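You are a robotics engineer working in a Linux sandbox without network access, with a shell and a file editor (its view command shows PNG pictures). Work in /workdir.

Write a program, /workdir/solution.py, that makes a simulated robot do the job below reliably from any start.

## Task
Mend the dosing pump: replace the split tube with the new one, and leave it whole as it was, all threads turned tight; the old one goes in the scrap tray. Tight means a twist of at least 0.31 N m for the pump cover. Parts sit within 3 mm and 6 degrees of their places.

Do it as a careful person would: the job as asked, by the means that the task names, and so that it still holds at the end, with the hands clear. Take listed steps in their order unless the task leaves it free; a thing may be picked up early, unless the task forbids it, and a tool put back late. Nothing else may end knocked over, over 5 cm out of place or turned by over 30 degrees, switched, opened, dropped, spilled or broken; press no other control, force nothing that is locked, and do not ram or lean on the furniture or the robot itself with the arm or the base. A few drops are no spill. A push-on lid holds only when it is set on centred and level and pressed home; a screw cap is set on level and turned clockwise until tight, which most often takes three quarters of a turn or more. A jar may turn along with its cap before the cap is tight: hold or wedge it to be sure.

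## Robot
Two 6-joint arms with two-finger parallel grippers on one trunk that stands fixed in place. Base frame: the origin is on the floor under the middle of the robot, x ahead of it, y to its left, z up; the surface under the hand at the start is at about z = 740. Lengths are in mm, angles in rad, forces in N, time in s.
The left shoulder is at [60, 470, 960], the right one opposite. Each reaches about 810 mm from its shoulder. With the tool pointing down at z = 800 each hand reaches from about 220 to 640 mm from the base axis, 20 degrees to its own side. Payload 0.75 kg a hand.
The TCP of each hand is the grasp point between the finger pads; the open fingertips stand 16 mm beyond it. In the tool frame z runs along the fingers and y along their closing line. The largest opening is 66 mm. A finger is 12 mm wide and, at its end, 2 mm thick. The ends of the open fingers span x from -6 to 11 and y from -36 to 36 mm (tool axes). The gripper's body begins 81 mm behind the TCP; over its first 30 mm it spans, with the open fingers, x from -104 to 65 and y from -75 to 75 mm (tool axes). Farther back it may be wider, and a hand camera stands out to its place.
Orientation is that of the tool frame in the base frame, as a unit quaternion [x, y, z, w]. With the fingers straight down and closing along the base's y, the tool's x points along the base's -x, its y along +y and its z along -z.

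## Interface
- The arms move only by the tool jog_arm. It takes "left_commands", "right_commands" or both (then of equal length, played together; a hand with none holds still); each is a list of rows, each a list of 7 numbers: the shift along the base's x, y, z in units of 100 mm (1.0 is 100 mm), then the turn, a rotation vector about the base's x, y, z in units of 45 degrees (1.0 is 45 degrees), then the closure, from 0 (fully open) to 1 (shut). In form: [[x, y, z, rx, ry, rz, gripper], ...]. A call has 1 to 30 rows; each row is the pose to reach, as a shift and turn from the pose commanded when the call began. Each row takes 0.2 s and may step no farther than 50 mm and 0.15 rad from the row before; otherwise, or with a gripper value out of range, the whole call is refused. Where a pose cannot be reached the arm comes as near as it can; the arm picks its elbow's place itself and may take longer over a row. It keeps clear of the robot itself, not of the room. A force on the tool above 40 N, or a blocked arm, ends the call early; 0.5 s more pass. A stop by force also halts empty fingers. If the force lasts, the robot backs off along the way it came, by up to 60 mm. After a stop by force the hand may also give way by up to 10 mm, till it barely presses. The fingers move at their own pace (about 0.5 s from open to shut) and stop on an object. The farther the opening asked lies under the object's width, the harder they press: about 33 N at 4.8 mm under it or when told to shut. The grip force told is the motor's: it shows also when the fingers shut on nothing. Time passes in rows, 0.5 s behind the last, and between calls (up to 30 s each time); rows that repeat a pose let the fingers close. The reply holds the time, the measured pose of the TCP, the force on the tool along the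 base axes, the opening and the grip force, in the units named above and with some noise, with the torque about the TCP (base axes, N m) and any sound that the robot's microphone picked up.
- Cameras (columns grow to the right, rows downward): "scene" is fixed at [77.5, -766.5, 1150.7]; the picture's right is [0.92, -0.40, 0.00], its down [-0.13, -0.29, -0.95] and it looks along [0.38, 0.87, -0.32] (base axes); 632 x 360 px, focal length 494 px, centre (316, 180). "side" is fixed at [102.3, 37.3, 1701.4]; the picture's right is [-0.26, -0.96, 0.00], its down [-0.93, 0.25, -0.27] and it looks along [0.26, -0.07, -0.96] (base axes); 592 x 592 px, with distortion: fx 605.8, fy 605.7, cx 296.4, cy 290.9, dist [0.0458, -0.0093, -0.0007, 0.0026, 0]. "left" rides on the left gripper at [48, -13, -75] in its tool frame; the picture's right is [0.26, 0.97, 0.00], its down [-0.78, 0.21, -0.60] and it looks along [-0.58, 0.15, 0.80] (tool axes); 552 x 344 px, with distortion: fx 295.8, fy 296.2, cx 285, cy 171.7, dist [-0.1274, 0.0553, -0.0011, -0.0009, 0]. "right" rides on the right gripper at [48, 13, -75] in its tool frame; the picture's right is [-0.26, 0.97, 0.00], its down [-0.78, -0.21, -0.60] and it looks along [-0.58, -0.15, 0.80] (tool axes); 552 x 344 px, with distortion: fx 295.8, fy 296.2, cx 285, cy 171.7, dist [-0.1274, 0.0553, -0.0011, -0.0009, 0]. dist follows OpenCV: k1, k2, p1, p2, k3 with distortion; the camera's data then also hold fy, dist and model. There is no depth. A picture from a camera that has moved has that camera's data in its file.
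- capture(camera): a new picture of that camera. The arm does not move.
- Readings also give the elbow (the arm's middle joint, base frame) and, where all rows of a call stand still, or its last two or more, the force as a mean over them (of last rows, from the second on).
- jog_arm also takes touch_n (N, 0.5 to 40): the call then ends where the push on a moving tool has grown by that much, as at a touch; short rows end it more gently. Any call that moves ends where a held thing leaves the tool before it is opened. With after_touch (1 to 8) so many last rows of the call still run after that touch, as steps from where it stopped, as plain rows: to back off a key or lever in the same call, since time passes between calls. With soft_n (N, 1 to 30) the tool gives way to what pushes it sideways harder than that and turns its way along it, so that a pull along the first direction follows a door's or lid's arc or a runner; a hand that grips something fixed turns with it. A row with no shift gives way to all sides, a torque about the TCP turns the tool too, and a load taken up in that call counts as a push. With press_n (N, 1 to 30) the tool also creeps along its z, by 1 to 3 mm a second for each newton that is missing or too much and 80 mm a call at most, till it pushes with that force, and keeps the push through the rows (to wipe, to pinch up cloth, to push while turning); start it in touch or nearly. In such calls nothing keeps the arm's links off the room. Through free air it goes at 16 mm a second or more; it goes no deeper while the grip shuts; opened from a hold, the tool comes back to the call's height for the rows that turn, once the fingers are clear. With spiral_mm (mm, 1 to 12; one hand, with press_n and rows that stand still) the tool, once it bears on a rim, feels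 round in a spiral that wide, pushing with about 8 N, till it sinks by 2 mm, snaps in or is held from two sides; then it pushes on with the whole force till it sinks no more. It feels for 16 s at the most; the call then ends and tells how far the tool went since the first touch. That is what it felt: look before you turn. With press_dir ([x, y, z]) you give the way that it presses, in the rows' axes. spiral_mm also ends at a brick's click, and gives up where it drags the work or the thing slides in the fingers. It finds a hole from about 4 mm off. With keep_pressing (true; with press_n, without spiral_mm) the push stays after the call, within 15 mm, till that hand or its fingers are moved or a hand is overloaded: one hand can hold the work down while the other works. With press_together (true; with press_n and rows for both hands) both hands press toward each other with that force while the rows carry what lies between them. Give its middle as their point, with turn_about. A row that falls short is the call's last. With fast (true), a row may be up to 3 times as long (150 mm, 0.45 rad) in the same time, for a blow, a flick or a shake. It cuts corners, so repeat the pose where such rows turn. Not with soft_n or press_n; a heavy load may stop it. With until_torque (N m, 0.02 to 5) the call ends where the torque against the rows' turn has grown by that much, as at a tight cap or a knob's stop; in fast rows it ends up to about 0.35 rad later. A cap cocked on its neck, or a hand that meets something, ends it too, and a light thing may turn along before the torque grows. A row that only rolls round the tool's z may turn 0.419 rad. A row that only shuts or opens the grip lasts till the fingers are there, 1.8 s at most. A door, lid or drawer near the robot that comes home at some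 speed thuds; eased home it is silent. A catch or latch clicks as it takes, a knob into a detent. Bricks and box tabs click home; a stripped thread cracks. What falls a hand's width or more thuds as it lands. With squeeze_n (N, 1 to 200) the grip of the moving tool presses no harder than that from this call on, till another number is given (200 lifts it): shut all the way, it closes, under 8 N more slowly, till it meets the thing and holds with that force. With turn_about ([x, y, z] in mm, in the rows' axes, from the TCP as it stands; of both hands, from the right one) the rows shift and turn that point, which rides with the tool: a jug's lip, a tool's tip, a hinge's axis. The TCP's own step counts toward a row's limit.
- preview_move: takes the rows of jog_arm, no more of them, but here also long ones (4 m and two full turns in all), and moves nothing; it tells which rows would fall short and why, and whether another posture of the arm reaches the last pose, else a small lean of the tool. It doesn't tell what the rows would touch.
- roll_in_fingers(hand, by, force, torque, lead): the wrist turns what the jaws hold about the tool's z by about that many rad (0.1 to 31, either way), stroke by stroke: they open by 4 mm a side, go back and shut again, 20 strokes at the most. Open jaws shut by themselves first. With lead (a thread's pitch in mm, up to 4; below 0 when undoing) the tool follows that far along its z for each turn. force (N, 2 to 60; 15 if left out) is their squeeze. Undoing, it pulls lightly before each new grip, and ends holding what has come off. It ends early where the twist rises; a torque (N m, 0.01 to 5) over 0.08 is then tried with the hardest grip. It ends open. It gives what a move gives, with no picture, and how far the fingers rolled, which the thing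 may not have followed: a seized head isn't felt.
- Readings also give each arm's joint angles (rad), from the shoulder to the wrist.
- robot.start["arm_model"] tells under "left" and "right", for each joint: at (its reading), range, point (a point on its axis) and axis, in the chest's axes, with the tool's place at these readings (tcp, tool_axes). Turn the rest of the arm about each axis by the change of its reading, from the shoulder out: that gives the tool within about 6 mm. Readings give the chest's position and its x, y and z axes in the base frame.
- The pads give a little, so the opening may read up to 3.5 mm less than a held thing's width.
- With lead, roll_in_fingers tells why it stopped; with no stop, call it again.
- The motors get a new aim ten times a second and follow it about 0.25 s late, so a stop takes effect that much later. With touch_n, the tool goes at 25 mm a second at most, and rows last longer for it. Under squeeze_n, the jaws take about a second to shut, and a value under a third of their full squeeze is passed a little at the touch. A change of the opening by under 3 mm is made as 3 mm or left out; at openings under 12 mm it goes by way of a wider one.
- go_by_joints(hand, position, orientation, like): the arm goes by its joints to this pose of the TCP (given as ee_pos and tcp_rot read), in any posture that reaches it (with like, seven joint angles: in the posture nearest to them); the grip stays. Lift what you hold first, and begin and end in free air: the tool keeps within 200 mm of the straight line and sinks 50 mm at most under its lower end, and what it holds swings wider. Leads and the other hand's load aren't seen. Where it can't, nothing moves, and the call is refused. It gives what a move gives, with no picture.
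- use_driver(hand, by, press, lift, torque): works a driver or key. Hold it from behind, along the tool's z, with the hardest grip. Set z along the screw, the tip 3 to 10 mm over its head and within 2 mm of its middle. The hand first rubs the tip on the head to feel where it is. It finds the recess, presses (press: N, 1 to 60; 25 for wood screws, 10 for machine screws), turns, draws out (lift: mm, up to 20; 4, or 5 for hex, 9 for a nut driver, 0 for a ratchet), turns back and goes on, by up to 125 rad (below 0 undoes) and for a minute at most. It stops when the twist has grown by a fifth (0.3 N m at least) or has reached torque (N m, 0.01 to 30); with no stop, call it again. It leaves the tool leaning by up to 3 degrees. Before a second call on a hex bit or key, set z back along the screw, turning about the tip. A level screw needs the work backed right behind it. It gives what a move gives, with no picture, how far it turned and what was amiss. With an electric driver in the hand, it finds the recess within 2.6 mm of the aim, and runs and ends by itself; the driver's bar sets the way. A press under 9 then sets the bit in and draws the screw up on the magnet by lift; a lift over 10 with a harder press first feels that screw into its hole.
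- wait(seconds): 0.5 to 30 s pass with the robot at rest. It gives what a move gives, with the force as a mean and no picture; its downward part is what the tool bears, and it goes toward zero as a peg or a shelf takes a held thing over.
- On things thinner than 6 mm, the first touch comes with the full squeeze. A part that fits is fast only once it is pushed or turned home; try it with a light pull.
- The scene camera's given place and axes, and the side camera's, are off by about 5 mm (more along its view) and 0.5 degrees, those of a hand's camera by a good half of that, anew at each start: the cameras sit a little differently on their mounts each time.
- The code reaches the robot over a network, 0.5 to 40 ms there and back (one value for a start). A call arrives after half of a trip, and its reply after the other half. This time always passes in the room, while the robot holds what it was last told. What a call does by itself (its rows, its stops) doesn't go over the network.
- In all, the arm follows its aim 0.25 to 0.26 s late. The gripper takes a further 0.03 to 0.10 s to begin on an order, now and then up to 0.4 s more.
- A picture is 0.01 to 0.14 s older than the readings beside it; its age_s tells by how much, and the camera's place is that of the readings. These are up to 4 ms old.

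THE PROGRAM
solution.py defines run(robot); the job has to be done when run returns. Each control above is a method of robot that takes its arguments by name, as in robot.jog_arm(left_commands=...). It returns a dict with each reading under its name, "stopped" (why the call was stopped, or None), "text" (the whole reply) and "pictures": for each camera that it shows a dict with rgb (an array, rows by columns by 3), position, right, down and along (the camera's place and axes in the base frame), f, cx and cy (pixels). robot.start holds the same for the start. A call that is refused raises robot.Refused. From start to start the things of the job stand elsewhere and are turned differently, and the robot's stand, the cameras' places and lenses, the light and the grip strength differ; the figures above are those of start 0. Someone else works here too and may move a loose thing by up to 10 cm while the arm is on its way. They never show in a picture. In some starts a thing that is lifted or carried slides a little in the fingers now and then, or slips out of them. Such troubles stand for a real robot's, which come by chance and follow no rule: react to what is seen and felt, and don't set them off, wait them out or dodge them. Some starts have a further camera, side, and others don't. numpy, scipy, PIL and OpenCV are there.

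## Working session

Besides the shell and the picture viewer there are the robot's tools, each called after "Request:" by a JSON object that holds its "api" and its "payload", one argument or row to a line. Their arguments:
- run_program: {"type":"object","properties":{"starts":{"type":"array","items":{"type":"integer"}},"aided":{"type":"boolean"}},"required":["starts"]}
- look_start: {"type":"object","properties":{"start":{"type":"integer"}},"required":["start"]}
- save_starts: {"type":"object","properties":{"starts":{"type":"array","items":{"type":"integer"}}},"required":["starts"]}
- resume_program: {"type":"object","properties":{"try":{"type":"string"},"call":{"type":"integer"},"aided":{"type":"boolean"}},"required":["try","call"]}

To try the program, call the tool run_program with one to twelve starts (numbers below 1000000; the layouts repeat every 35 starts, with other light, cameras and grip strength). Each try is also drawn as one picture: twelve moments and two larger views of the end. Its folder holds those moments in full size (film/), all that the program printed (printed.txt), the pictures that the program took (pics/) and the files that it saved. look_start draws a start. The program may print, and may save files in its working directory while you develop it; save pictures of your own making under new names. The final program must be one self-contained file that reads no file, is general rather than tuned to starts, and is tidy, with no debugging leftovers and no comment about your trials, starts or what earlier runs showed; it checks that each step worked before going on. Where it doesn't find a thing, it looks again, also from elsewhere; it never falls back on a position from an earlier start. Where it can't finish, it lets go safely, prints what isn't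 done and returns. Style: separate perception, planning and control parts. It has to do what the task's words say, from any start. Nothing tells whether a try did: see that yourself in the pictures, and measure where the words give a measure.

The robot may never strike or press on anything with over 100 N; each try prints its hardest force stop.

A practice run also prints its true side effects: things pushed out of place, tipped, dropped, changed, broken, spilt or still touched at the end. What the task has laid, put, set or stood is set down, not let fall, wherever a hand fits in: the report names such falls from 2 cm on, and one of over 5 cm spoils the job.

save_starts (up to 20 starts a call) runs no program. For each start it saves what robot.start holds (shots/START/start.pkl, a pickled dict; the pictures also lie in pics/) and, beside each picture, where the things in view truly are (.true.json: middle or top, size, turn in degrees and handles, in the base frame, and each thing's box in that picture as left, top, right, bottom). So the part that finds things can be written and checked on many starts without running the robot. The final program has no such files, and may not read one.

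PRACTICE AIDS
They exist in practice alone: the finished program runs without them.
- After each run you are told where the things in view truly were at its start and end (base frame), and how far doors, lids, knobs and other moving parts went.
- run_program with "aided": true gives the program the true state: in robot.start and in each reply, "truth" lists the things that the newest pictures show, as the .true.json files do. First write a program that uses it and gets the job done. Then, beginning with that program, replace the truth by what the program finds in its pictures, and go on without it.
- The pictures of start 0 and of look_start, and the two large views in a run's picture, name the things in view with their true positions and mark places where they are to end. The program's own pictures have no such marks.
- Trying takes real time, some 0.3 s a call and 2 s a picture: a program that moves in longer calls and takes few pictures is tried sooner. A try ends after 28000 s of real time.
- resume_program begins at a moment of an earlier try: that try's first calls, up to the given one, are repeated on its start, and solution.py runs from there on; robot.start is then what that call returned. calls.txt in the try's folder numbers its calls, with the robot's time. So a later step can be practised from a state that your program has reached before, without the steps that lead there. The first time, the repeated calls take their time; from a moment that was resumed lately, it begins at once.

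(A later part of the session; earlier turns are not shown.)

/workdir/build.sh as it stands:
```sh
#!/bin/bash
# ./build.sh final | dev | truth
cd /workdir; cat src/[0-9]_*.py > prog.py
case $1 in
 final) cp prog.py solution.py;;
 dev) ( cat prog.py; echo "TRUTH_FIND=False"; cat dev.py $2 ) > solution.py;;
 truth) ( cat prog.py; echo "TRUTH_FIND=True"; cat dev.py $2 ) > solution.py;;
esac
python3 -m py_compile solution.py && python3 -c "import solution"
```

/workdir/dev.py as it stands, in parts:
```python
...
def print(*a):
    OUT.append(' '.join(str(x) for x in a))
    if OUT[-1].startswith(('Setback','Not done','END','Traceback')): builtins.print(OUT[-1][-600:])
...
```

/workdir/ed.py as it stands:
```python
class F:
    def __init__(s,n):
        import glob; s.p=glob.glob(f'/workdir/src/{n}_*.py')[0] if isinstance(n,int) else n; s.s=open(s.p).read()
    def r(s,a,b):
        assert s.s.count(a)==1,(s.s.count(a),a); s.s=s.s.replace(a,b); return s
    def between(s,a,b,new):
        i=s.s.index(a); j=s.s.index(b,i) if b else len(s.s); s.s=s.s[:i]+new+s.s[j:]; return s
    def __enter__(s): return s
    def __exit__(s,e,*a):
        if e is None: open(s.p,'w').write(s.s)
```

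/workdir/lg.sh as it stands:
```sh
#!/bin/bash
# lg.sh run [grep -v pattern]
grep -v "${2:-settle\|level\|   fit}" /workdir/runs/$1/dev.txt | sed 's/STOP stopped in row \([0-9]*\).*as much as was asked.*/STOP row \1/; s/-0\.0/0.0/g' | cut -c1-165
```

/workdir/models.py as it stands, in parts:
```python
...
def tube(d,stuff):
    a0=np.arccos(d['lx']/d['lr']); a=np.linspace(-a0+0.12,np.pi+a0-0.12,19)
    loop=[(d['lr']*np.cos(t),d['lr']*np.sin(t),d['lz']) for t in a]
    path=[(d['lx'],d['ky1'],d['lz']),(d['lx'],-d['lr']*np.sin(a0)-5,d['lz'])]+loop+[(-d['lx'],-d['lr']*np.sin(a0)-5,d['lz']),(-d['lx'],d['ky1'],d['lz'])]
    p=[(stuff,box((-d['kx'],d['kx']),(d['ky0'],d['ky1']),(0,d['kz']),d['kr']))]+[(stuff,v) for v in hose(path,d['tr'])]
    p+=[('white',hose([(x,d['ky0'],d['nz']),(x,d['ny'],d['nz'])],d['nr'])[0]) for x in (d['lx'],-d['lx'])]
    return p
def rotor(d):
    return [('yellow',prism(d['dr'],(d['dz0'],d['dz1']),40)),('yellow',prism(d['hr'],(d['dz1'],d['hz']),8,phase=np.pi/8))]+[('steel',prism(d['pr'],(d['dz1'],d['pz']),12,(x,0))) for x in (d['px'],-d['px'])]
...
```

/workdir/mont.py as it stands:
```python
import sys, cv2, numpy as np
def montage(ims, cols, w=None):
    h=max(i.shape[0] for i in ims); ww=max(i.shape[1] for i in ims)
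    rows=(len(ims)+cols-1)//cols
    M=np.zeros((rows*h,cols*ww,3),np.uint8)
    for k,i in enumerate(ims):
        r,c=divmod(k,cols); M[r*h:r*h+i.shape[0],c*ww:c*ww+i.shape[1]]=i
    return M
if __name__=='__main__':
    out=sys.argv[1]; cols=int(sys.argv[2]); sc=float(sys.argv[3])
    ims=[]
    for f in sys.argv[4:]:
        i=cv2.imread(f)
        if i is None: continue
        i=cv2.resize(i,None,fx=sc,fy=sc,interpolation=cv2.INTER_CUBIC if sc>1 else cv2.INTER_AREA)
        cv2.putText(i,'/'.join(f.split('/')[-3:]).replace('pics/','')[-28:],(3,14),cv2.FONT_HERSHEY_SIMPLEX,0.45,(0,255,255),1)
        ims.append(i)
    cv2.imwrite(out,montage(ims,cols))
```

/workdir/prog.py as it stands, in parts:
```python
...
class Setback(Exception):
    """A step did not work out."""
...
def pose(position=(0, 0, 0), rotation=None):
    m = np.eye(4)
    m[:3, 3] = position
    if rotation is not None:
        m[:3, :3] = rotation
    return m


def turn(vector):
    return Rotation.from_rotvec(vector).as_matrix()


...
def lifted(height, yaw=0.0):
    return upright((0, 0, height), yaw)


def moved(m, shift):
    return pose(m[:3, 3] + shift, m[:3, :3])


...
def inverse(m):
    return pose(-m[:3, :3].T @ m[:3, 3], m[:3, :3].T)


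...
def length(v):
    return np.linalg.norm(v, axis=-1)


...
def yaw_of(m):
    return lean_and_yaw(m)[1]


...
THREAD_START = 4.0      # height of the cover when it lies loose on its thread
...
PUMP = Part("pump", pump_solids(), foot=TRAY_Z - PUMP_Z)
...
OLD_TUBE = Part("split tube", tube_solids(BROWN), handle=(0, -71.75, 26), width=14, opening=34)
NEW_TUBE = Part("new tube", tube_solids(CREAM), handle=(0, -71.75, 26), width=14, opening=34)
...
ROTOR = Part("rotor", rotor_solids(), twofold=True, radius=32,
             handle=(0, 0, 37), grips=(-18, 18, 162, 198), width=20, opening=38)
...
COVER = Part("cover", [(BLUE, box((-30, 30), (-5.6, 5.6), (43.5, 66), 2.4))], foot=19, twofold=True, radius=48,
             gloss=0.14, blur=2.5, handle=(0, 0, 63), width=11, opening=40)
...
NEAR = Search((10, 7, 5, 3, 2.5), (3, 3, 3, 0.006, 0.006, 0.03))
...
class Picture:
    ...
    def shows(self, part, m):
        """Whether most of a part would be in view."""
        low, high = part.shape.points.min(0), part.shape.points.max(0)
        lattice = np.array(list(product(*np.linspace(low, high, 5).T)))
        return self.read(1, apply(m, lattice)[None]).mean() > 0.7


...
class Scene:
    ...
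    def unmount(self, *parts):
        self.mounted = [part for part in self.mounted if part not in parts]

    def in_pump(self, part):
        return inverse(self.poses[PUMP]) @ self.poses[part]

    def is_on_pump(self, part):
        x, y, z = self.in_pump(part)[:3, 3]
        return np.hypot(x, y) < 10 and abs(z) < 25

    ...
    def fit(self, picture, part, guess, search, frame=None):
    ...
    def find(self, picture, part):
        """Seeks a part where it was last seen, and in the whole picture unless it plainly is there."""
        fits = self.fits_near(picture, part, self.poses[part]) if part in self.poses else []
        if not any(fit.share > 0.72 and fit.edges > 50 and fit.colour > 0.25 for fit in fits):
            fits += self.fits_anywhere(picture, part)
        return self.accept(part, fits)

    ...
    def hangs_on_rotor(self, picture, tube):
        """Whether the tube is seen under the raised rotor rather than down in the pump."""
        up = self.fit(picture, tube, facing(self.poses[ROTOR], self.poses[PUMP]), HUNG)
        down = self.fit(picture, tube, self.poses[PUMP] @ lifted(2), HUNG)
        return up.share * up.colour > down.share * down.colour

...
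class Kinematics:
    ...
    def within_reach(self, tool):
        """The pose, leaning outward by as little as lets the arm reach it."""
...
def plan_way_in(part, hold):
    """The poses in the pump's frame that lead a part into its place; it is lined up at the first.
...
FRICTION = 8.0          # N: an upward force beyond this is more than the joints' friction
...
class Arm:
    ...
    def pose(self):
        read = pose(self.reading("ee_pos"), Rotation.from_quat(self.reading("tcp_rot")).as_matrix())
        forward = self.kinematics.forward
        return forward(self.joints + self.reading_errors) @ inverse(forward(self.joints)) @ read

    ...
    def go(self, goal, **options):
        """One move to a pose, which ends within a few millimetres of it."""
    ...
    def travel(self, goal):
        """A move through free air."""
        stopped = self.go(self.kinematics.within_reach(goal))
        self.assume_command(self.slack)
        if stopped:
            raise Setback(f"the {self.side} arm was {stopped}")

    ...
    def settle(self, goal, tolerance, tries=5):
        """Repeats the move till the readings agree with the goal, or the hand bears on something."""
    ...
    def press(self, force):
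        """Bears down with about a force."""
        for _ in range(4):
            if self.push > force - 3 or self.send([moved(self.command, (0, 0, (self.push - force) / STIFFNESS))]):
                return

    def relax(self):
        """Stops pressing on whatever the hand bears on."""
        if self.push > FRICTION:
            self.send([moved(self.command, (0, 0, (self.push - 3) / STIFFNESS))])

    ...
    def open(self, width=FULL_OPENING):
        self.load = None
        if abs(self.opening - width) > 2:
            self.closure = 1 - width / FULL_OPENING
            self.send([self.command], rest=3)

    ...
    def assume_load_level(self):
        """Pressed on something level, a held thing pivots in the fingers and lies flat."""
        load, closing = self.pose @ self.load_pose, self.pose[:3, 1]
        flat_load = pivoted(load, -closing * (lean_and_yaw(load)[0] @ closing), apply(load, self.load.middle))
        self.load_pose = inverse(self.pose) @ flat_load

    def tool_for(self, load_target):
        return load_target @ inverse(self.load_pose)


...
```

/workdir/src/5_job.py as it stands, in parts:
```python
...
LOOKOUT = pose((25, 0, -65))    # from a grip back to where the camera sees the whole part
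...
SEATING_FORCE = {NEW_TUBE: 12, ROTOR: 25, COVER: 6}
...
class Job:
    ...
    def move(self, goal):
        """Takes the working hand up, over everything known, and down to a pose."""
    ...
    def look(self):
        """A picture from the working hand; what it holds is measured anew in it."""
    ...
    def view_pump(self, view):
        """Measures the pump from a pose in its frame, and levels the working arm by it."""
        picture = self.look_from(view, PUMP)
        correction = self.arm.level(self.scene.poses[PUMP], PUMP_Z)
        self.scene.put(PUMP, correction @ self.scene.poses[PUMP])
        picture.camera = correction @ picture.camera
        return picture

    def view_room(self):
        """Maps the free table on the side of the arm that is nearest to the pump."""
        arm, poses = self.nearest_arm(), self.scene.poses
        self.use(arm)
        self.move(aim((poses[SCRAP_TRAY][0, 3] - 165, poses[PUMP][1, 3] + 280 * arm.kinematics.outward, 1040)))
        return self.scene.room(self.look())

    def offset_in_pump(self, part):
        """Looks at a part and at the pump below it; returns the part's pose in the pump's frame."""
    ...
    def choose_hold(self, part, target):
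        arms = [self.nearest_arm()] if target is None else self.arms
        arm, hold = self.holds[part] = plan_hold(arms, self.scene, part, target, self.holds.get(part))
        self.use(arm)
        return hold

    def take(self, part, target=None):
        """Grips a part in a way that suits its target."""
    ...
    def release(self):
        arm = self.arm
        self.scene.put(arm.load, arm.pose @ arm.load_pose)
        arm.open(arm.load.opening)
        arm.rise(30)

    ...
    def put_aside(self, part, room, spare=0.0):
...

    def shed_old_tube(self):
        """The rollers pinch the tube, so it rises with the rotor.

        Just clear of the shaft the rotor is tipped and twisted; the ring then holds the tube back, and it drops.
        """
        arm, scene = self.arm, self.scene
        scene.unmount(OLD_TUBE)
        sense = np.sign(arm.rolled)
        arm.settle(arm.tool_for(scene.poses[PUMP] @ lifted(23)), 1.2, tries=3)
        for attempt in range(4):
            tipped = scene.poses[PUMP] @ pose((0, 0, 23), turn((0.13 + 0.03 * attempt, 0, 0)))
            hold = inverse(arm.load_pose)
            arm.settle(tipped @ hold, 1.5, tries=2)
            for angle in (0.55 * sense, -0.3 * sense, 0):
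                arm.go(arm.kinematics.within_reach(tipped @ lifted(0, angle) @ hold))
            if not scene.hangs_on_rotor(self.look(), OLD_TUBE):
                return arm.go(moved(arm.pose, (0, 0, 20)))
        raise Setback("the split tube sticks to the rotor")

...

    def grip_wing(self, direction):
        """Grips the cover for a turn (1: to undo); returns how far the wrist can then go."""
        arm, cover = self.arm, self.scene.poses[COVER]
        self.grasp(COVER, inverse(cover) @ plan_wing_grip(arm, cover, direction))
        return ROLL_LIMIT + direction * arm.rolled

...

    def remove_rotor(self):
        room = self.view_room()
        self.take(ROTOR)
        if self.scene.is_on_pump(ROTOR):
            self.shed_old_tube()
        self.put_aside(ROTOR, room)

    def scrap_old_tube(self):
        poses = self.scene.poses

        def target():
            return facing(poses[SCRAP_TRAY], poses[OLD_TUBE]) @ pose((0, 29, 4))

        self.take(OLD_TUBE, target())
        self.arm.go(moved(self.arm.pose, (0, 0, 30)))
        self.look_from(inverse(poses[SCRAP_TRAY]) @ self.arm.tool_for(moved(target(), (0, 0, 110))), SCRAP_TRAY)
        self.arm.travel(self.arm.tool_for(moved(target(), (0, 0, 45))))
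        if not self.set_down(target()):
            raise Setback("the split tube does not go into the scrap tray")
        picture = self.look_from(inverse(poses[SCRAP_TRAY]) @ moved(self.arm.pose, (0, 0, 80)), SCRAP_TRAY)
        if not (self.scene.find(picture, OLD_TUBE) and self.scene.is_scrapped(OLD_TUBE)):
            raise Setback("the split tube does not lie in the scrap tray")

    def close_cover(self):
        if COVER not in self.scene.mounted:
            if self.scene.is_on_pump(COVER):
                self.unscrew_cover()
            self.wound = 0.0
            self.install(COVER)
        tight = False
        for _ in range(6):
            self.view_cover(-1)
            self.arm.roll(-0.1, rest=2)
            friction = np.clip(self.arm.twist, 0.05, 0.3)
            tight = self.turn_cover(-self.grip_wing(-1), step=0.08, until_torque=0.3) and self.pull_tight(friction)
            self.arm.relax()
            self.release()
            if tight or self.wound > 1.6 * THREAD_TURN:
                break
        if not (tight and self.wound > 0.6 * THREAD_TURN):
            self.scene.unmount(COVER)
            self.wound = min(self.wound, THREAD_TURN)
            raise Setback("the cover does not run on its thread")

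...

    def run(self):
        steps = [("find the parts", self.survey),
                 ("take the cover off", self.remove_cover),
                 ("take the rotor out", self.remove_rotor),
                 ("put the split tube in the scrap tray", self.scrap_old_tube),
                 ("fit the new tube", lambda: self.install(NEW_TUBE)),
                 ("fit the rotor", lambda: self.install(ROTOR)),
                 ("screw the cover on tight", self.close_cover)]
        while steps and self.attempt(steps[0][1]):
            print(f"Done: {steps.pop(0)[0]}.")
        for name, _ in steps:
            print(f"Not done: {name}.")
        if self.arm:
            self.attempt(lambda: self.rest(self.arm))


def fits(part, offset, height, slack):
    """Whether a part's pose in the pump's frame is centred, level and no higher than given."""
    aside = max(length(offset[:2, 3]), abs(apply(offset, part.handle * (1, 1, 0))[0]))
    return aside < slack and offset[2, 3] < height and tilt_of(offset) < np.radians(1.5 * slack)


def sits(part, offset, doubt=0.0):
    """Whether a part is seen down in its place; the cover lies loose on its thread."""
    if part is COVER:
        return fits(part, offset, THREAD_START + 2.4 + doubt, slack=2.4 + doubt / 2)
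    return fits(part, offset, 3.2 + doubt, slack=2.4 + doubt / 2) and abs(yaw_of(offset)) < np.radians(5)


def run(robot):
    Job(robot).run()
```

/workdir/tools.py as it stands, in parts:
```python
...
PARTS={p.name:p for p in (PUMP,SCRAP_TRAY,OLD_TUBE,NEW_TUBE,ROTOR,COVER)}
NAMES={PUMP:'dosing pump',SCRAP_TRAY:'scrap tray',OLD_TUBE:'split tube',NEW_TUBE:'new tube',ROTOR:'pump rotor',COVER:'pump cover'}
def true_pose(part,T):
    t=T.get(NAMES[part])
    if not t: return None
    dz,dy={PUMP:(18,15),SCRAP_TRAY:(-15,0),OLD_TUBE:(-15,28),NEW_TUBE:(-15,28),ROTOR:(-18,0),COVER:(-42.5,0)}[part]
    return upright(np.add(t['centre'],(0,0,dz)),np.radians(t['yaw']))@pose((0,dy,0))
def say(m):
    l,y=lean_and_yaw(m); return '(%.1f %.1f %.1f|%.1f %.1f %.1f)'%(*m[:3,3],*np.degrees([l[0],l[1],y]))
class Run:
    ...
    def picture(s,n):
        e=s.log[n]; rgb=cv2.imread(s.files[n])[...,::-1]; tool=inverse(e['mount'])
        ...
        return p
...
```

```bash
cd /workdir; ./lg.sh 021_start1 "level\|settle" | sed -n '/scrap tray\.$/,$p'
```

```text
Done: put the split tube in the scrap tray.
   plan new tube left (0.0 -71.8 26.0|0.0 -10.0 180.0) [388, 549]
   fit144 pump 0.95/444 c0.44 (453.0 -1.0 806.8|-0.2 -0.5 -90.5) T(448.9 -16.3 807|t0 y-95)
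   plan new tube left (0.0 -71.8 26.0|0.0 -10.0 180.0) [388, 543]
   fit147 new tube 0.97/281 c0.78 0.97/281 c0.77 (397.9 149.4 745.6|0.0 0.0 -86.3) T(401 136 745|t0 y-90)
   fit150 new tube 0.96/335 c0.64 (398.5 149.0 745.2|0.0 0.0 -86.4) T(401 136 745|t0 y-90)
[154] close_on l (326.8 143.9 772.2|-10.3 -0.5 93.8) s393 F 7 -7 0 M 0.1 0.06 0.03 tw0.04 w 13.9
[157] rel new tube (0.7 -1.3 48.9|0.2 -0.6 0.7) T(-0 -1 48|t1 y1) 0.87 0.83 F -8 12 -2
[159] rel new tube (-0.5 1.2 33.1|-0.2 -0.5 0.1) T(-1 2 33|t1 y0) 0.85 0.76 F 1 -2 3
[162] rel new tube (-0.6 1.0 14.9|0.0 -6.9 1.8) T(-3 1 14|t7 y2) 0.76 0.82 F 9 -12 -3
[165] rel new tube (0.3 -0.2 14.6|0.1 -6.8 1.6) T(-2 -0 14|t7 y2) 0.75 0.84 F 9 -11 -3
[171] press l (381.5 -0.3 833.9|-9.9 -0.1 89.3) s546 F -9 9 11 M 0.47 0.08 0.0 tw0.01 w 13.9
[172] rel new tube (0.1 2.1 0.8|0.3 0.4 -0.3) T(-0 2 0|t0 y0) 0.83 0.79 F -9 9 11
[178] rel new tube (0.1 1.8 1.4|-0.3 -0.2 -0.1) T(-0 3 0|t0 y0) 0.89 0.87 0.87 F -1 2 -5
Done: fit the new tube.
   plan rotor left (0.0 0.0 37.0|6.2 -19.0 -162.0) [304, 553]
   fit180 pump 0.87/653 c0.41 (450.4 -4.4 807.6|-0.1 0.4 -90.7) T(448.9 -16.3 807|t0 y-95)
   plan rotor left (0.0 0.0 37.0|6.2 -19.0 -162.0) [304, 557]
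   fit184 rotor 0.95/132 c0.45 0.93/132 c0.45 (328.5 398.4 739.4|0.0 0.0 67.2) T(331 387 740|t0 y65)
   fit189 rotor 0.90/148 c0.42 (326.2 397.1 739.3|0.0 -0.1 67.2) T(331 387 740|t0 y65)
[193] close_on l (328.3 396.1 777.0|19.6 -2.0 -95.2) s297 F 1 -1 -1 M 0.03 0.1 0.02 tw0.05 w 20.0
[198] rel rotor (-1.2 -0.6 46.1|-0.2 -0.9 -0.3) T(-2 -1 46|t1 y1) 0.84 0.86 F -6 6 0
[201] rel rotor (-0.1 1.0 35.0|0.3 0.1 0.1) T(-0 0 35|t1 y1) 0.84 0.93 F -2 3 -2
[206] rel rotor (1.5 1.0 26.3|0.0 0.5 -0.3) T(2 0 26|t1 y1) 0.83 0.93 F 4 -4 -3
[211] rel rotor (-0.3 1.8 28.2|0.4 -0.7 -0.1) T(-1 1 28|t0 y1) 0.81 0.91 F -11 13 -1
[216] rel rotor (0.8 -1.7 21.3|0.0 0.2 -0.3) T(1 -2 21|t1 y1) 0.85 0.86 F 12 -13 -1
[221] press l (453.0 -6.3 842.6|-18.5 -5.5 107.3) s561 F -4 6 23 M 0.49 0.42 -0.1 tw0.01 w 20.0
[222] rel rotor (0.4 0.4 -0.1|0.3 -0.1 -0.4) T(1 0 0|t1 y1) 0.84 0.82 F -4 6 23
[228] rel rotor (0.1 0.0 0.7|0.1 -0.1 4.3) T(-0 0 0|t0 y6) 0.80 0.92 0.90 F 2 -1 -5
Done: fit the rotor.
   plan cover left (0.0 0.0 63.0|0.0 -25.0 180.0) [363, 562]
   fit230 pump 0.86/572 c0.44 (452.0 -3.9 806.4|0.4 0.5 -90.6) T(448.9 -16.3 807|t0 y-95)
   plan cover left (0.0 0.0 63.0|0.0 -25.0 180.0) [363, 564]
   fit233 cover 1.00/84 c0.74 1.00/83 c0.75 (410.3 310.6 718.6|0.0 0.0 -89.3) T(414 296 720.5|t0 y-93)
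   fit237 cover 1.00/123 c0.76 (409.7 309.4 718.8|0.0 0.0 -89.3) T(414 296 720.5|t0 y-93)
[239] close_on l (409.4 309.6 781.4|-25.0 -0.2 90.7) s356 F -6 3 3 M 0.08 0.08 0.07 tw0.10 w 10.9
[242] rel cover (1.2 0.2 47.3|-0.1 -0.1 -0.2) T(1 0 48|t1 y0) 1.00 1.00 0.46 F -12 13 -2
[244] rel cover (0.5 0.3 32.6|-0.2 -0.1 0.0) T(1 0 32|t1 y0) 1.00 1.00 0.52 F 2 -2 4
[249] rel cover (0.5 2.1 10.1|0.3 -0.2 -6.7) T(1 2 10|t1 y-6) 1.00 1.00 0.56 F 0 -1 3
[254] rel cover (-0.7 -0.4 9.8|0.1 0.0 -6.5) T(-1 -0 10|t1 y-6) 1.00 1.00 0.57 F 15 -14 -2
[256] press l (453.6 -7.9 878.3|-25.6 2.8 82.5) s570 F 3 -2 3 M 0.14 0.11 0.07 tw0.12 w 10.9
[257] rel cover (2.8 0.4 9.1|0.5 -0.2 -7.2) T(3 0 10|t0 y-7) 1.00 1.00 0.57 F 3 -2 3
[262] rel cover (-0.6 -2.3 7.9|-0.6 0.1 -6.8) T(-0 -2 8|t1 y-6) 1.00 1.00 0.61 F 8 -7 -3
[264] rel cover (0.5 -0.7 10.8|-0.3 -0.1 -6.7) T(1 0 10|t0 y-6) 1.00 1.00 0.59 F -1 0 -5
[265] press l (454.9 -6.4 875.2|-25.6 2.8 82.6) s569 F 3 -2 6 M 0.33 0.27 0.01 tw0.14 w 10.9
[266] rel cover (1.1 1.2 6.2|0.3 -0.2 -7.1) T(1 1 6|t0 y-7) 1.00 1.00 0.55 F 3 -2 6
[271] rel cover (0.0 -0.2 4.3|0.2 -0.1 -4.7) T(-0 0 4|t0 y-4) 0.81 1.00 1.00 F -1 0 -5
   fit273 pump 0.82/565 c0.45 (460.3 -8.3 806.8|-0.6 -0.8 -90.3) T(448.9 -16.3 807|t0 y-95)
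   fit273 cover 1.00/76 c0.85 (454.9 -4.8 810.9|0.0 0.0 -95.1) T(449 -16 810.5|t0 y-99)
[274] roll l (442.3 -21.5 948.3|-11.9 -9.0 79.9) s599 F -13 14 -4 M 0.03 0.04 0.16 tw0.15 w 65.9
   fit277 cover 1.00/122 c0.82 (458.2 -4.9 810.8|-0.1 0.0 -94.9) T(449 -16 810.5|t0 y-99)
[279] close_on l (455.6 -6.9 872.4|-7.1 -5.2 84.8) s599 F 8 -10 10 M 0.38 0.47 0.08 tw0.06 w 11.8
[283] roll l (458.9 -6.3 868.4|-7.2 -5.7 141.7) s598 F 3 -6 8 M 0.39 0.13 0.2 tw0.18 w 11.1
   anywhere291 pump T(449.9 -17.3 807|t0 y-95)
   fit291 pump 0.67/470 c0.36 (454.4 -2.2 807.3|0.0 0.4 -91.0) T(449.9 -17.3 807|t0 y-95)
   fit291 cover 1.00/85 c0.69 (456.6 -3.3 807.5|0.0 0.0 -38.4) T(450 -17 807.5|t0 y-42)
[292] roll l (442.5 29.3 930.7|-10.9 0.1 -43.8) s580 F 6 -6 -1 M -0.12 0.01 0.12 tw0.12 w 65.9
   fit296 cover 1.00/117 c0.81 (460.3 -5.0 807.2|0.1 0.0 -38.2) T(450 -17 807.5|t0 y-42)
[298] close_on l (458.8 -5.7 869.4|-6.8 -6.3 -38.2) s598 F -7 8 2 M 0.24 0.0 0.0 tw0.03 w 11.1
[300] STOP stopped in row 10 (left hand): the torque grew by the amount asked; the commanded pose is now the measured one
[300] roll l (456.7 -6.3 869.1|-7.3 -5.8 -80.0) s597 F 13 -14 5 M 0.41 0.45 -0.26 tw-0.24 w 11.3
[301] roll l (456.6 -6.4 869.2|-7.5 -5.6 -80.1) s597 F 10 -12 5 M 0.35 0.36 0.11 tw0.12 w 11.3
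[302] roll l (456.7 -6.3 869.0|-7.5 -5.7 -80.4) s596 F 5 -5 4 M 0.06 0.42 0.46 tw0.50 w 11.3
[303] roll l (456.7 -6.3 869.0|-7.5 -5.7 -81.0) s596 F 1 -2 2 M -0.26 0.48 0.5 tw0.58 w 11.3
Done: screw the cover on tight.
END 307 calls 438.3 s; cpu 21 new tubeT(-0 3 0|t0 y0) rotorT(-0 0 0|t0 y6)
```

```bash
cd /workdir; for s in 23 15 28; do echo == $s; ./lg.sh 021_start$s | sed -n '/scrap tray\.$/,$p' | grep -v "plan\|anywhere" | cut -c1-130; done
```

```text
== 23
Done: put the split tube in the scrap tray.
[139] close_on l (434.9 132.2 772.6|9.8 -1.5 -100.4) s524 F 10 -10 0 M 0.08 0.08 0.05 tw0.06 w 13.9
[143] rel new tube (1.3 3.4 51.6|0.4 0.4 0.4) T(3 5 50|t1 y-0) 0.86 0.90 F -2 3 1
[146] rel new tube (0.4 -0.8 24.0|-0.3 0.1 -0.4) T(1 -0 24|t1 y-1) 0.81 0.76 F 12 -18 -2
[149] rel new tube (0.1 -0.5 15.1|0.2 -7.0 1.3) T(-1 1 14|t6 y1) 0.82 0.68 F -1 0 0
[155] press l (398.0 -30.1 834.8|-9.8 0.5 90.4) s581 F -10 14 9 M 0.02 0.09 -0.14 tw-0.12 w 13.8
[156] rel new tube (-0.8 0.2 0.5|0.1 0.0 0.0) T(-1 1 0|t0 y-0) 0.85 0.71 F -10 14 9
[162] rel new tube (-0.3 0.3 1.7|0.0 -0.1 0.1) T(0 2 0|t0 y-0) 0.80 0.85 0.86 F -8 12 0
Done: fit the new tube.
[178] close_on r (322.1 -49.4 779.7|-19.7 1.5 85.3) s556 F 1 4 4 M -0.1 0.1 -0.19 tw-0.15 w 20.2
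[183] rel rotor (-1.4 2.3 51.3|0.4 1.5 -0.1) T(-0 2 51|t1 y-1) 0.85 0.70 F 0 0 3
[186] rel rotor (0.0 -1.7 29.8|-0.2 0.0 -0.3) T(1 -2 30|t1 y-1) 0.80 0.73 F -5 -7 0
[191] rel rotor (0.8 0.4 22.2|-0.3 -0.4 -0.2) T(1 -0 22|t1 y-1) 0.80 0.76 F 8 9 -3
[196] press r (465.2 -11.0 842.0|19.5 -4.9 -102.8) s556 F -5 -5 24 M -0.14 0.25 0.04 tw-0.11 w 20.1
[197] rel rotor (-0.3 0.5 0.0|0.5 -0.1 0.4) T(-0 1 0|t0 y-1) 0.79 0.79 F -5 -5 24
[203] rel rotor (0.3 -0.2 1.0|0.1 0.3 -0.7) T(1 -0 0|t0 y-0) 0.78 0.89 0.90 F 0 0 -6
Done: fit the rotor.
[215] close_on r (290.7 -317.6 783.8|0.4 25.0 -0.6) s349 F 2 1 4 M 0.06 0.13 0.03 tw0.05 w 10.9
[218] rel cover (-0.3 -3.2 47.6|-0.5 -0.1 -0.6) T(-1 -2 48|t1 y-1) 1.00 1.00 0.54 F -14 -12 -2
[221] rel cover (0.8 -1.0 28.6|-0.4 -0.4 0.0) T(-0 0 28|t1 y-0) 1.00 1.00 0.65 F 13 13 -1
[225] rel cover (-0.1 -0.1 10.3|0.2 0.0 -6.8) T(-0 1 10|t1 y-7) 1.00 1.00 0.58 F -4 -5 -1
[226] press r (465.6 -6.9 875.1|25.4 -0.9 -91.7) s559 F 1 0 6 M -0.12 0.11 0.01 tw0.05 w 10.9
[227] rel cover (-1.2 -0.1 5.8|-0.2 0.0 -6.8) T(-1 1 6|t3 y-7) 1.00 1.00 0.64 F 1 0 6
[232] rel cover (0.7 -0.4 3.4|0.1 -0.1 -7.0) T(-0 0 4|t0 y-7) 0.77 1.00 1.00 F -1 -1 -5
[236] roll r (459.1 -46.0 941.8|4.2 -4.0 83.2) s590 F -12 -13 -3 M 0.06 0.03 0.1 tw0.09 w 65.8
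[246] close_on r (463.7 -12.9 875.1|4.0 -4.0 88.5) s601 F -6 -6 8 M -0.22 0.48 0.05 tw0.03 w 11.4
[249] roll r (462.3 -16.7 871.4|3.5 -3.2 -120.2) s599 F 1 1 19 M -0.49 0.77 0.09 tw0.07 w 10.9
[258] roll r (445.9 -36.7 939.7|5.6 -9.6 54.7) s571 F 9 10 0 M 0.1 0.01 0.09 tw0.07 w 66.0
[265] close_on r (469.1 -8.4 872.1|5.9 -5.2 58.6) s599 F -8 -8 1 M 0.06 0.11 0.06 tw0.07 w 10.9
[268] STOP stopped in row 8 (right hand): the torque grew by the amount asked; the commanded pose is now the measured one
[268] roll r (469.4 -13.5 869.5|4.6 -4.2 -88.6) s601 F -13 -15 -4 M 0.17 0.2 -0.13 tw-0.16 w 11.5
[269] roll r (469.1 -13.3 869.5|4.6 -4.2 -88.6) s601 F -1 -1 -1 M -0.2 0.29 0.24 tw0.23 w 11.4
[270] roll r (469.4 -13.7 869.5|4.6 -4.1 -88.9) s601 F -12 -16 -3 M -0.11 0.25 0.55 tw0.53 w 11.4
Done: screw the cover on tight.
END 274 calls 419.6 s; cpu 17 new tubeT(-1 2 0|t0 y-0) rotorT(-0 0 0|t0 y-0)
== 15
Done: put the split tube in the scrap tray.
[135] close_on r (358.8 51.8 771.6|14.9 -0.9 -92.8) s555 F 6 8 0 M 0.02 0.09 0.04 tw0.02 w 13.8
[138] rel new tube (1.7 0.0 52.2|0.1 0.5 -0.3) T(2 1 51|t1 y-1) 0.78 0.78 F 8 8 -3
[141] rel new tube (-0.7 0.5 32.1|0.1 0.6 0.0) T(-1 2 32|t0 y0) 0.73 0.75 F 1 -1 2
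[146] rel new tube (0.8 -0.2 8.4|-0.1 7.3 -0.6) T(3 0 6|t8 y-1) 0.73 0.74 F -1 2 4
[151] rel new tube (1.0 -0.2 8.4|0.2 6.7 -1.2) T(3 0 8|t6 y-2) 0.84 0.74 F -1 1 -6
[156] rel new tube (0.6 0.8 14.6|0.2 6.8 -1.9) T(3 1 14|t6 y-3) 0.81 0.57 F 2 2 4
[161] press r (452.0 -96.7 834.3|12.5 2.3 -82.8) s523 F -8 -7 9 M 0.15 0.31 0.15 tw0.09 w 14.0
[162] rel new tube (1.5 -0.8 0.7|0.2 -0.3 -0.4) T(2 0 0|t1 y-1) 0.89 0.67 F -8 -7 9
[168] rel new tube (1.1 -0.5 1.8|0.2 0.2 -0.2) T(2 0 0|t0 y-1) 0.75 0.84 0.84 F 1 0 -4
Done: fit the new tube.
[181] close_on r (486.3 -407.1 779.7|0.1 -19.9 -179.8) s363 F -1 0 -1 M 0.02 -0.1 0.03 tw0.02 w 19.8
[185] rel rotor (1.7 2.6 49.5|0.4 1.8 -3.5) T(3 2 49|t1 y-3) 0.83 0.76 F -12 -9 -1
[187] rel rotor (-1.0 -0.3 32.5|-0.5 -0.6 0.2) T(-1 -0 32|t1 y1) 0.89 0.75 F -13 -9 0
[192] rel rotor (0.6 -0.7 22.4|-0.1 -0.3 0.1) T(1 -1 22|t0 y1) 0.84 0.73 F 2 1 3
[198] press r (524.9 -79.6 844.3|20.6 -3.1 -97.3) s560 F -5 -5 21 M -0.17 0.45 0.09 tw-0.23 w 19.2
[199] rel rotor (-0.3 0.5 2.0|0.6 2.3 -0.5) T(0 0 1|t5 y-1) 0.69 0.64 F -5 -5 21
[205] rel rotor (0.1 -0.1 2.4|0.2 0.3 -0.3) T(-0 -1 0|t0 y0) 0.70 0.70 0.15 0.86 0.83 F 1 -1 -5
Done: fit the rotor.
[219] close_on r (391.5 -404.5 783.1|24.9 -0.5 -90.8) s330 F 0 1 0 M 0.05 0.04 0.08 tw0.06 w 10.8
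[222] rel cover (0.3 0.8 49.4|-0.2 0.0 -0.4) T(-1 1 50|t1 y-1) 1.00 1.00 0.39 F -14 -10 -3
[224] rel cover (0.0 1.7 34.0|0.2 -0.1 -0.1) T(-1 1 34|t1 y0) 1.00 1.00 0.47 F 3 2 2
[227] rel cover (0.5 -0.4 9.5|-0.1 0.1 -7.0) T(0 0 10|t1 y-7) 1.00 1.00 0.44 F 16 10 -3
[228] press r (525.2 -79.2 876.4|25.1 -0.2 -88.4) s564 F 2 0 5 M -0.1 0.15 0.05 tw-0.11 w 10.8
[229] rel cover (-0.8 0.1 6.3|0.2 0.0 -7.1) T(-1 1 6|t3 y-7) 1.00 1.00 0.46 F 2 0 5
[234] rel cover (1.1 -0.5 4.0|0.3 -0.1 -7.1) T(-0 -1 4|t0 y-7) 0.63 0.63 1.00 1.00 F 1 1 -5
[238] roll r (517.2 -114.0 942.5|1.9 -2.4 85.9) s596 F -13 -11 -4 M 0.09 0.08 0.09 tw0.09 w 66.0
[246] close_on r (519.0 -84.0 874.2|2.3 -2.7 91.2) s598 F 1 2 4 M 0.02 0.16 0.07 tw0.08 w 11.2
[249] roll r (518.7 -85.5 870.6|2.7 -3.4 -128.2) s593 F -9 -6 6 M 0.08 0.07 0.16 tw0.16 w 11.0
[257] roll r (492.2 -103.3 934.4|2.6 -7.1 46.6) s568 F 10 8 0 M 0.0 0.04 0.11 tw0.11 w 66.0
[264] close_on r (521.2 -82.1 871.2|2.3 -2.9 51.6) s599 F 7 5 1 M 0.02 0.01 0.07 tw0.07 w 11.0
[267] STOP stopped in row 8 (right hand): the torque grew by the amount asked; the commanded pose is now the measured one
[267] roll r (520.3 -84.2 869.4|1.8 -2.4 -96.8) s600 F 13 10 4 M 0.02 0.3 0.24 tw0.23 w 12.4
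[268] roll r (520.3 -84.2 869.4|1.8 -2.5 -96.7) s599 F 15 10 5 M 0.03 0.4 0.54 tw0.53 w 12.4
[269] roll r (520.3 -84.2 869.4|1.8 -2.5 -97.1) s599 F 15 10 4 M -0.15 0.36 0.83 tw0.82 w 12.6
Done: screw the cover on tight.
END 273 calls 404.1 s; cpu 20 new tubeT(-0 1 0|t0 y-1) rotorT(-0 -1 0|t0 y0)
== 28
Done: put the split tube in the scrap tray.
[131] close_on l (412.7 216.4 772.6|0.0 0.2 -92.2) s434 F -1 1 0 M 0.04 -0.13 0.05 tw0.05 w 13.9
[134] rel new tube (1.3 3.0 55.1|0.4 -1.0 -0.5) T(1 4 54|t0 y-0) 0.65 0.82 F -11 12 -1
[136] rel new tube (0.1 1.3 34.0|-0.3 -0.5 0.3) T(-0 3 34|t0 y1) 0.67 0.73 F 2 -1 3
[140] rel new tube (0.6 -0.7 14.0|0.2 8.9 -2.2) T(3 1 13|t8 y-2) 0.68 0.70 F 11 -11 0
[145] rel new tube (0.2 0.3 15.3|-0.1 6.9 -1.9) T(2 2 14|t6 y-1) 0.71 0.72 F -1 2 -4
[149] press l (432.7 72.9 834.3|-1.7 0.0 -105.1) s545 F -1 3 12 M 0.45 -0.18 0.16 tw0.15 w 14.2
[150] rel new tube (0.0 0.9 4.7|1.0 -0.5 -0.9) T(-0 3 2|t2 y1) 0.70 0.70 F -1 3 12
[155] rel new tube (0.0 0.8 13.2|-0.3 8.1 -0.2) T(2 2 12|t7 y-0) 0.74 0.70 F 12 -13 -4
[160] rel new tube (0.1 0.7 13.4|0.0 6.8 -2.0) T(2 1 12|t6 y-1) 0.73 0.70 F -9 11 0
[166] press l (431.9 72.8 833.9|-3.2 -0.1 -105.7) s540 F 1 1 12 M 0.66 0.3 0.09 tw0.11 w 13.9
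[167] rel new tube (1.4 0.2 1.0|0.1 -0.7 -1.5) T(2 1 0|t0 y-0) 0.76 0.72 F 1 1 12
[173] rel new tube (1.0 0.3 1.8|-0.3 0.0 -1.0) T(2 1 0|t0 y-1) 0.86 0.90 0.93 F 11 -10 -2
Done: fit the new tube.
[187] close_on l (394.0 425.0 777.2|19.9 -0.2 -89.5) s351 F 0 -1 0 M 0.12 0.02 0.09 tw0.08 w 20.0
[192] rel rotor (1.7 4.3 55.9|0.9 -0.5 0.0) T(2 3 56|t1 y-1) 0.88 0.76 F 7 -6 2
[195] rel rotor (0.1 -3.9 21.1|-1.2 0.8 -0.5) T(1 -4 20|t2 y-1) 0.85 0.80 F 16 -12 -2
[197] rel rotor (0.2 -0.7 22.3|-0.2 0.3 -0.1) T(1 -1 22|t1 y-0) 0.85 0.78 F 11 -9 -2
[203] press l (500.2 49.9 843.7|-21.3 -1.2 93.3) s562 F -7 7 23 M 0.26 0.25 0.03 tw0.06 w 20.0
[204] rel rotor (0.6 0.6 0.8|0.9 -1.1 -0.1) T(-1 1 0|t1 y1) 0.80 0.76 F -7 7 23
[210] rel rotor (-0.3 -0.3 0.7|-0.1 0.1 -0.1) T(-0 -0 0|t0 y1) 0.84 0.92 0.88 F 0 -1 -5
Done: fit the rotor.
[224] close_on l (488.3 362.1 784.2|25.0 0.1 -89.7) s469 F 9 -5 0 M 0.01 0.03 0.08 tw0.06 w 11.0
[228] rel cover (-0.6 1.6 49.6|-0.3 0.3 0.3) T(-1 1 50|t1 y1) 1.00 1.00 0.56 F -15 11 -2
[231] rel cover (0.7 -0.3 30.4|-0.5 -0.1 0.0) T(-0 -0 30|t1 y-0) 1.00 1.00 0.62 F 9 -6 -1
[234] rel cover (-0.6 -0.1 10.1|-0.1 -0.1 -7.0) T(-2 0 10|t0 y-7) 1.00 1.00 0.67 F -16 10 -1
[235] press l (501.0 52.5 875.2|-23.1 8.9 67.8) s588 F 3 0 7 M 0.3 0.14 0.0 tw0.10 w 11.0
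[236] rel cover (-0.2 0.8 4.7|0.1 -0.1 -7.0) T(-1 1 4|t2 y-6) 1.00 1.00 0.71 F 3 0 7
[241] rel cover (0.0 0.0 5.4|0.0 0.1 -6.9) T(-0 -0 4|t0 y-6) 0.79 1.00 1.00 F 2 -2 -5
[244] roll l (487.2 34.5 963.3|-9.1 -8.8 62.5) s600 F -10 10 -4 M -0.16 0.0 0.1 tw0.12 w 66.1
[252] close_on l (498.5 53.0 872.8|-3.0 -3.4 67.9) s599 F 11 -8 9 M 0.28 0.46 0.08 tw0.07 w 11.6
[256] roll l (500.7 53.1 869.0|-2.6 -3.6 148.1) s600 F 9 -9 9 M 0.22 0.31 0.14 tw0.14 w 11.0
[265] roll l (475.8 71.8 940.9|-4.8 -0.1 -37.9) s592 F 16 -15 3 M 0.13 0.03 0.09 tw0.09 w 66.1
[273] close_on l (500.3 55.8 870.2|-3.4 -3.4 -31.8) s597 F 14 -15 2 M 0.18 0.1 0.12 tw0.12 w 11.0
[275] STOP stopped in row 18 (left hand): the torque grew by the amount asked; the commanded pose is now the measured one
[275] roll l (499.6 55.1 869.6|-3.6 -2.4 -106.0) s599 F -13 12 0 M 0.15 0.01 0.03 tw0.04 w 11.6
[276] roll l (499.6 55.2 869.4|-3.5 -2.5 -106.0) s599 F 12 -12 5 M 0.29 0.42 0.42 tw0.43 w 11.6
[277] roll l (499.5 55.3 869.4|-3.8 -2.5 -106.4) s598 F 14 -12 5 M 0.18 0.39 0.55 tw0.57 w 11.6
Done: screw the cover on tight.
END 281 calls 422.6 s; cpu 17 new tubeT(0 2 0|t0 y-0) rotorT(-0 -0 0|t0 y1)
```

```bash
cd /workdir; cat > e1.py <<'E'
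from ed import F
with F(5) as f:
    f.between("    def shed_old_tube(self):","    def grip_wing(",'''    def shed(self, tube):
        """The rollers pinch the tube, so it rises with the rotor.

        Just clear of the shaft the rotor is tipped and twisted; the ring then holds the tube back, and it drops.
        """
        arm, scene = self.arm, self.scene
        scene.unmount(tube)
        sense = np.sign(arm.rolled)
        arm.settle(self.tool_at(lifted(23)), 1.2, tries=3)
        for attempt in range(4):
            tipped = pose((0, 0, 23), turn((0.13 + 0.03 * attempt, 0, 0)))
            arm.settle(self.tool_at(tipped), 1.5, tries=2)
            for angle in (0.55 * sense, -0.3 * sense, 0):
                arm.go(arm.kinematics.within_reach(self.tool_at(tipped @ lifted(0, angle))))
            if not scene.hangs_on_rotor(self.look(), tube):
                return arm.go(moved(arm.pose, (0, 0, 20)))
        raise Setback(f"the {tube.name} sticks to the rotor")

    def tool_at(self, offset):
        """The tool's pose that brings the held part to a pose in the pump's frame."""
        return self.arm.tool_for(self.scene.poses[PUMP] @ offset)

    def lower_into_pump(self, part):
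        """Lines the held part up over its place and lowers it; starts again where it catches."""
        arm = self.arm
        self.move(self.tool_at(lifted(48)))
        self.offset_in_pump(part)
        arm.settle(self.tool_at(lifted(35)), 1.5, tries=2)
        self.offset_in_pump(part)
        for _ in range(5):
            gate, *way = plan_way_in(part, inverse(arm.load_pose))
            for _ in range(3):
                arm.settle(self.tool_at(gate), 0.7, tries=4)
                if fits(part, inverse(gate) @ self.offset_in_pump(part), 3, slack=1):
                    break
            for offset in way:
                arm.go(self.tool_at(offset))
                if arm.push > FRICTION and arm.pose[2, 3] > self.tool_at(offset)[2, 3] + 9:
                    break
            else:
                arm.press(SEATING_FORCE[part])
            if part is COVER:
                arm.assume_load_level()
            if sits(part, self.offset_in_pump(part)):
                return arm.relax()
        raise Setback(f"the {part.name} does not go into its place")

    def centre_in_place(self, part):
        """Shifts and turns the held part within the play that it has in its place."""
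        for _ in range(2):
            offset = self.scene.in_pump(part)
            if is_centred(part, offset, 1.3, 2.0):
                return
            self.arm.go(self.tool_at(lifted(offset[2, 3])))
            self.offset_in_pump(part)

    def install(self, part):
        """Puts a part in its place, and takes it again if letting go has shifted it."""
        scene = self.scene
        scene.unmount(part)
        for _ in range(3):
            if self.arm.load is not part:
                self.view_pump(self.choose_hold(part, scene.poses[PUMP]) @ LOOKOUT)
                self.take(part, scene.poses[PUMP])
            if not (scene.is_on_pump(part) and sits(part, self.offset_in_pump(part))):
                self.lower_into_pump(part)
            self.centre_in_place(part)
            hold = inverse(self.arm.load_pose)
            self.release()
            self.arm.open()
            self.arm.travel(scene.poses[part] @ hold @ LOOKOUT)
            offset = self.offset_in_pump(part)
            if not sits(part, offset, doubt=1.2):
                raise Setback(f"the {part.name} does not sit in its place")
            if is_centred(part, offset, 2.0, 3.5):
                break
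        scene.mounted.append(part)

''')
    f.between("    def remove_rotor(self):","    def scrap_old_tube",'''    def remove_rotor(self, tube=OLD_TUBE):
        room = self.view_room()
        self.take(ROTOR)
        if self.scene.is_on_pump(ROTOR):
            self.shed(tube)
        self.put_aside(ROTOR, room)

''')
    f.r('''    def close_cover(self):''','''    def fit_rotor(self):
        """Fits the rotor; where that has dislodged the tube, both are done again."""
        if NEW_TUBE not in self.scene.mounted:
            if ROTOR in self.scene.mounted:
                self.remove_rotor(NEW_TUBE)
            self.install(NEW_TUBE)
        self.install(ROTOR)
        self.scene.unmount(NEW_TUBE)
        self.view_pump(self.holds[NEW_TUBE][1] @ LOOKOUT)
        if not sits(NEW_TUBE, self.offset_in_pump(NEW_TUBE), doubt=1.8):
            raise Setback("the new tube has left its place")
        self.scene.mounted.append(NEW_TUBE)

    def close_cover(self):''')
    f.r('lambda: self.install(ROTOR)','self.fit_rotor')
    f.between("def sits(","def run(",'''def sits(part, offset, doubt=0.0):
    """Whether a part is seen down in its place; the cover lies loose on its thread."""
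    height = THREAD_START + 2.4 if part is COVER else 3.2
    return fits(part, offset, height + doubt, slack=2.4 + doubt / 2)


def is_centred(part, offset, aside, degrees):
    """Whether a part that sits in its place is near the middle of its play; the cover has none."""
    return part is COVER or length(offset[:2, 3]) < aside and abs(yaw_of(offset)) < np.radians(degrees)


''')
E
python3 e1.py && ./build.sh dev
```

```text
(no output)
```

```bash
cd /workdir; cat > t2.py <<'E'
from tools import *
for d in sorted(glob.glob('runs/0[12][78-901]_*')):
    try: r=Run(d[5:])
    except Exception: continue
    for n,e in r.log.items():
        if 'new tube' in e['mounted'] and not e['load'] and any(f[0]==n and f[1]=='pump' for f in r.fits) and 'cover' not in e['mounted']:
            sc=r.scene(n,False)
            if not sc.is_on_pump(ROTOR) or sc.is_on_pump(COVER): continue
            p=r.picture(n); sc.find(p,PUMP); sc.unmount(NEW_TUBE); b=sc.in_pump(NEW_TUBE)
            f=sc.fit(p,NEW_TUBE,sc.poses[NEW_TUBE],NEAR)
            ok=sc.find(p,NEW_TUBE); print(r.name,n,ok,say(b),say(sc.in_pump(NEW_TUBE)),'%.2f/%d'%(f.share,f.edges),p.shows(NEW_TUBE,sc.poses[NEW_TUBE]),sits(NEW_TUBE,sc.in_pump(NEW_TUBE),1.8))
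E
python3 t2.py
```

```text
017_start0 199 True (1.0 1.1 1.4|0.0 -0.1 -0.3) (-0.9 2.6 3.8|-0.3 1.0 0.5) 0.80/157 True True
017_start0 201 True (1.0 1.1 1.4|0.0 -0.1 -0.3) (-0.1 2.6 2.4|0.3 0.7 -0.1) 0.78/130 True True
017_start23 253 True (1.1 0.4 1.4|-0.1 0.0 0.3) (-0.1 0.2 5.7|8.9 4.6 1.0) 0.75/150 True False
017_start23 255 True (1.1 0.4 1.4|-0.1 0.0 0.3) (0.4 3.0 2.3|0.1 0.0 0.4) 0.69/147 True True
017_start23 306 True (1.1 0.4 1.4|-0.1 0.0 0.3) (0.0 0.1 0.2|-4.2 0.2 1.9) 0.73/101 True True
017_start23 309 True (1.1 0.4 1.4|-0.1 0.0 0.3) (0.6 -1.2 -4.3|-7.6 0.4 0.0) 0.60/140 True False
017_start23 367 True (1.1 0.4 1.4|-0.1 0.0 0.3) (0.7 2.9 3.1|0.5 -0.4 1.1) 0.71/107 True True
018_start3 276 True (0.8 0.7 2.1|-0.4 -0.1 -1.0) (0.5 3.1 2.9|0.0 0.1 0.7) 0.77/127 True True
018_start3 278 True (0.8 0.7 2.1|-0.4 -0.1 -1.0) (0.3 3.2 2.4|-0.5 0.4 0.6) 0.75/144 True True
018_start4 225 True (1.1 0.7 1.2|-0.2 -0.0 -0.9) (0.7 2.5 2.2|0.2 -0.1 -0.0) 0.74/125 True True
018_start4 228 True (1.1 0.7 1.2|-0.2 -0.0 -0.9) (-1.4 2.5 5.8|1.0 3.3 0.3) 0.68/127 True False
020_start2 249 True (0.0 -1.2 1.5|-0.1 -0.2 0.0) (-0.2 1.2 4.4|2.9 -1.0 0.9) 0.85/161 True True
020_start2 276 True (0.0 -1.2 1.5|-0.1 -0.2 0.0) (0.2 1.7 2.3|-0.0 -0.2 0.6) 0.74/148 True True
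020_start2 278 True (0.0 -1.2 1.5|-0.1 -0.2 0.0) (-0.1 1.8 2.5|0.1 -0.1 0.9) 0.77/142 True True
020_start2 291 True (0.0 -1.2 1.5|-0.1 -0.2 0.0) (-0.2 1.8 2.4|-0.0 -0.1 0.9) 0.79/140 True True
020_start5 248 True (0.7 -1.2 1.7|-0.7 0.1 -1.0) (-0.2 0.9 1.5|-0.0 0.4 0.2) 0.77/107 True True
020_start5 275 True (0.7 -1.2 1.7|-0.7 0.1 -1.0) (0.6 1.5 1.2|0.1 -0.2 -0.1) 0.78/116 True True
020_start5 277 True (0.7 -1.2 1.7|-0.7 0.1 -1.0) (-1.8 2.8 7.5|1.2 3.5 -0.1) 0.70/128 True False
020_start6 232 True (-0.7 -1.7 1.9|-0.2 -0.1 0.2) (-0.6 2.2 3.9|-0.2 0.9 -1.0) 0.65/153 True True
020_start6 234 True (-0.7 -1.7 1.9|-0.2 -0.1 0.2) (0.4 2.2 3.1|-0.1 0.8 -1.7) 0.70/123 True True
020_start6 249 True (-0.7 -1.7 1.9|-0.2 -0.1 0.2) (-0.1 1.6 2.5|-0.0 0.0 -0.9) 0.73/130 True True
021_start1 228 True (0.1 1.8 1.4|-0.3 -0.2 -0.1) (0.4 3.2 1.7|0.1 -0.0 -0.3) 0.74/134 True True
021_start1 230 True (0.1 1.8 1.4|-0.3 -0.2 -0.1) (-0.1 3.3 2.9|0.5 -0.4 0.3) 0.83/127 True False
021_start15 205 True (1.1 -0.5 1.8|0.2 0.2 -0.2) (0.3 1.2 0.2|0.2 0.3 0.0) 0.78/134 True True
021_start15 207 True (1.1 -0.5 1.8|0.2 0.2 -0.2) (0.6 1.7 2.2|0.6 0.4 -0.5) 0.70/154 True True
021_start23 203 True (-0.3 0.3 1.7|0.0 -0.1 0.1) (-0.1 2.4 1.3|0.1 0.3 -0.0) 0.65/164 True True
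021_start23 205 True (-0.3 0.3 1.7|0.0 -0.1 0.1) (0.3 2.7 2.4|0.2 0.4 -0.5) 0.78/148 True True
021_start28 210 True (1.0 0.3 1.8|-0.3 0.0 -1.0) (0.2 2.6 1.8|-0.1 0.1 -0.2) 0.71/145 True True
021_start28 212 True (1.0 0.3 1.8|-0.3 0.0 -1.0) (-0.2 2.6 2.0|0.1 0.3 0.1) 0.75/133 True True
```

```bash
cd /workdir; cat > t3.py <<'E'
from tools import *
A=[];B=[]
for d in sorted(glob.glob('runs/0[12][78-901]_*')):
    try: r=Run(d[5:])
    except Exception: continue
    for n,e in r.log.items():
        if 'split tube' in e['mounted'] and 'cover' not in e['mounted'] and not e['load'] and any(f[0]==n and f[1]=='pump' for f in r.fits):
            sc=r.scene(n,False)
            if sc.is_on_pump(COVER): continue
            p=r.picture(n); sc.find(p,PUMP); sc.unmount(OLD_TUBE)
            f=sc.fit(p,OLD_TUBE,sc.poses[PUMP],NEAR); m=inverse(sc.poses[PUMP])@f.pose
            A.append(m[:3,3]); T=e['truth']; rel=inverse(true_pose(PUMP,T))@true_pose(OLD_TUBE,T); B.append(rel[:3,3])
print(np.median(A,0),np.std(A,0),np.mean(B,0),len(A))
A=[]
for d in sorted(glob.glob('runs/0[12][78-901]_*')):
    try: r=Run(d[5:])
    except Exception: continue
    for n,e in r.log.items():
        T=e['truth']
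        if 'new tube' in T and 'dosing pump' in T and 'pump rotor' in T:
            rel=inverse(true_pose(PUMP,T))@true_pose(NEW_TUBE,T); rr=inverse(true_pose(PUMP,T))@true_pose(ROTOR,T)
            if length(rel[:3,3])<5: A.append((d,length(rr[:3,3])<4,rel[:3,3]))
for d in sorted({a[0] for a in A}): print(d,*[np.mean([a[2] for a in A if a[0]==d and a[1]==k] or [np.zeros(3)*np.nan],0).round(1) for k in (0,1)])
E
python3 t3.py
```

```text
[ 0.12 -0.55 -1.05] [0.79 0.28 0.46] [0.07 0.9  0.  ] 16
runs/017_start0 [0.7 1.9 0. ] [-0.2  2.   0. ]
runs/017_start23 [1.  0.8 0. ] [0.3 2.1 0. ]
runs/018_start3 [0.7 2.  0.1] [0.  2.4 0. ]
runs/018_start4 [1.3 1.  0. ] [0.2 2.  0. ]
runs/019_start3 [nan nan nan] [0.6 2.6 0. ]
runs/020_start2 [-0.   0.5  0. ] [0.3 0.4 0. ]
runs/020_start5 [0.7 0.1 0. ] [0.2 1.4 0. ]
runs/020_start6 [-0.4 -0.3  0. ] [-0.2  1.1  0. ]
runs/021_start1 [-0.1  2.9  0. ] [-0.2  3.   0. ]
runs/021_start15 [1.9 0.4 0. ] [-0.1  0.8  0. ]
runs/021_start23 [0.3 1.8 0. ] [-0.1  2.   0. ]
runs/021_start28 [1.6 1.1 0.2] [-0.5  1.6  0. ]
```

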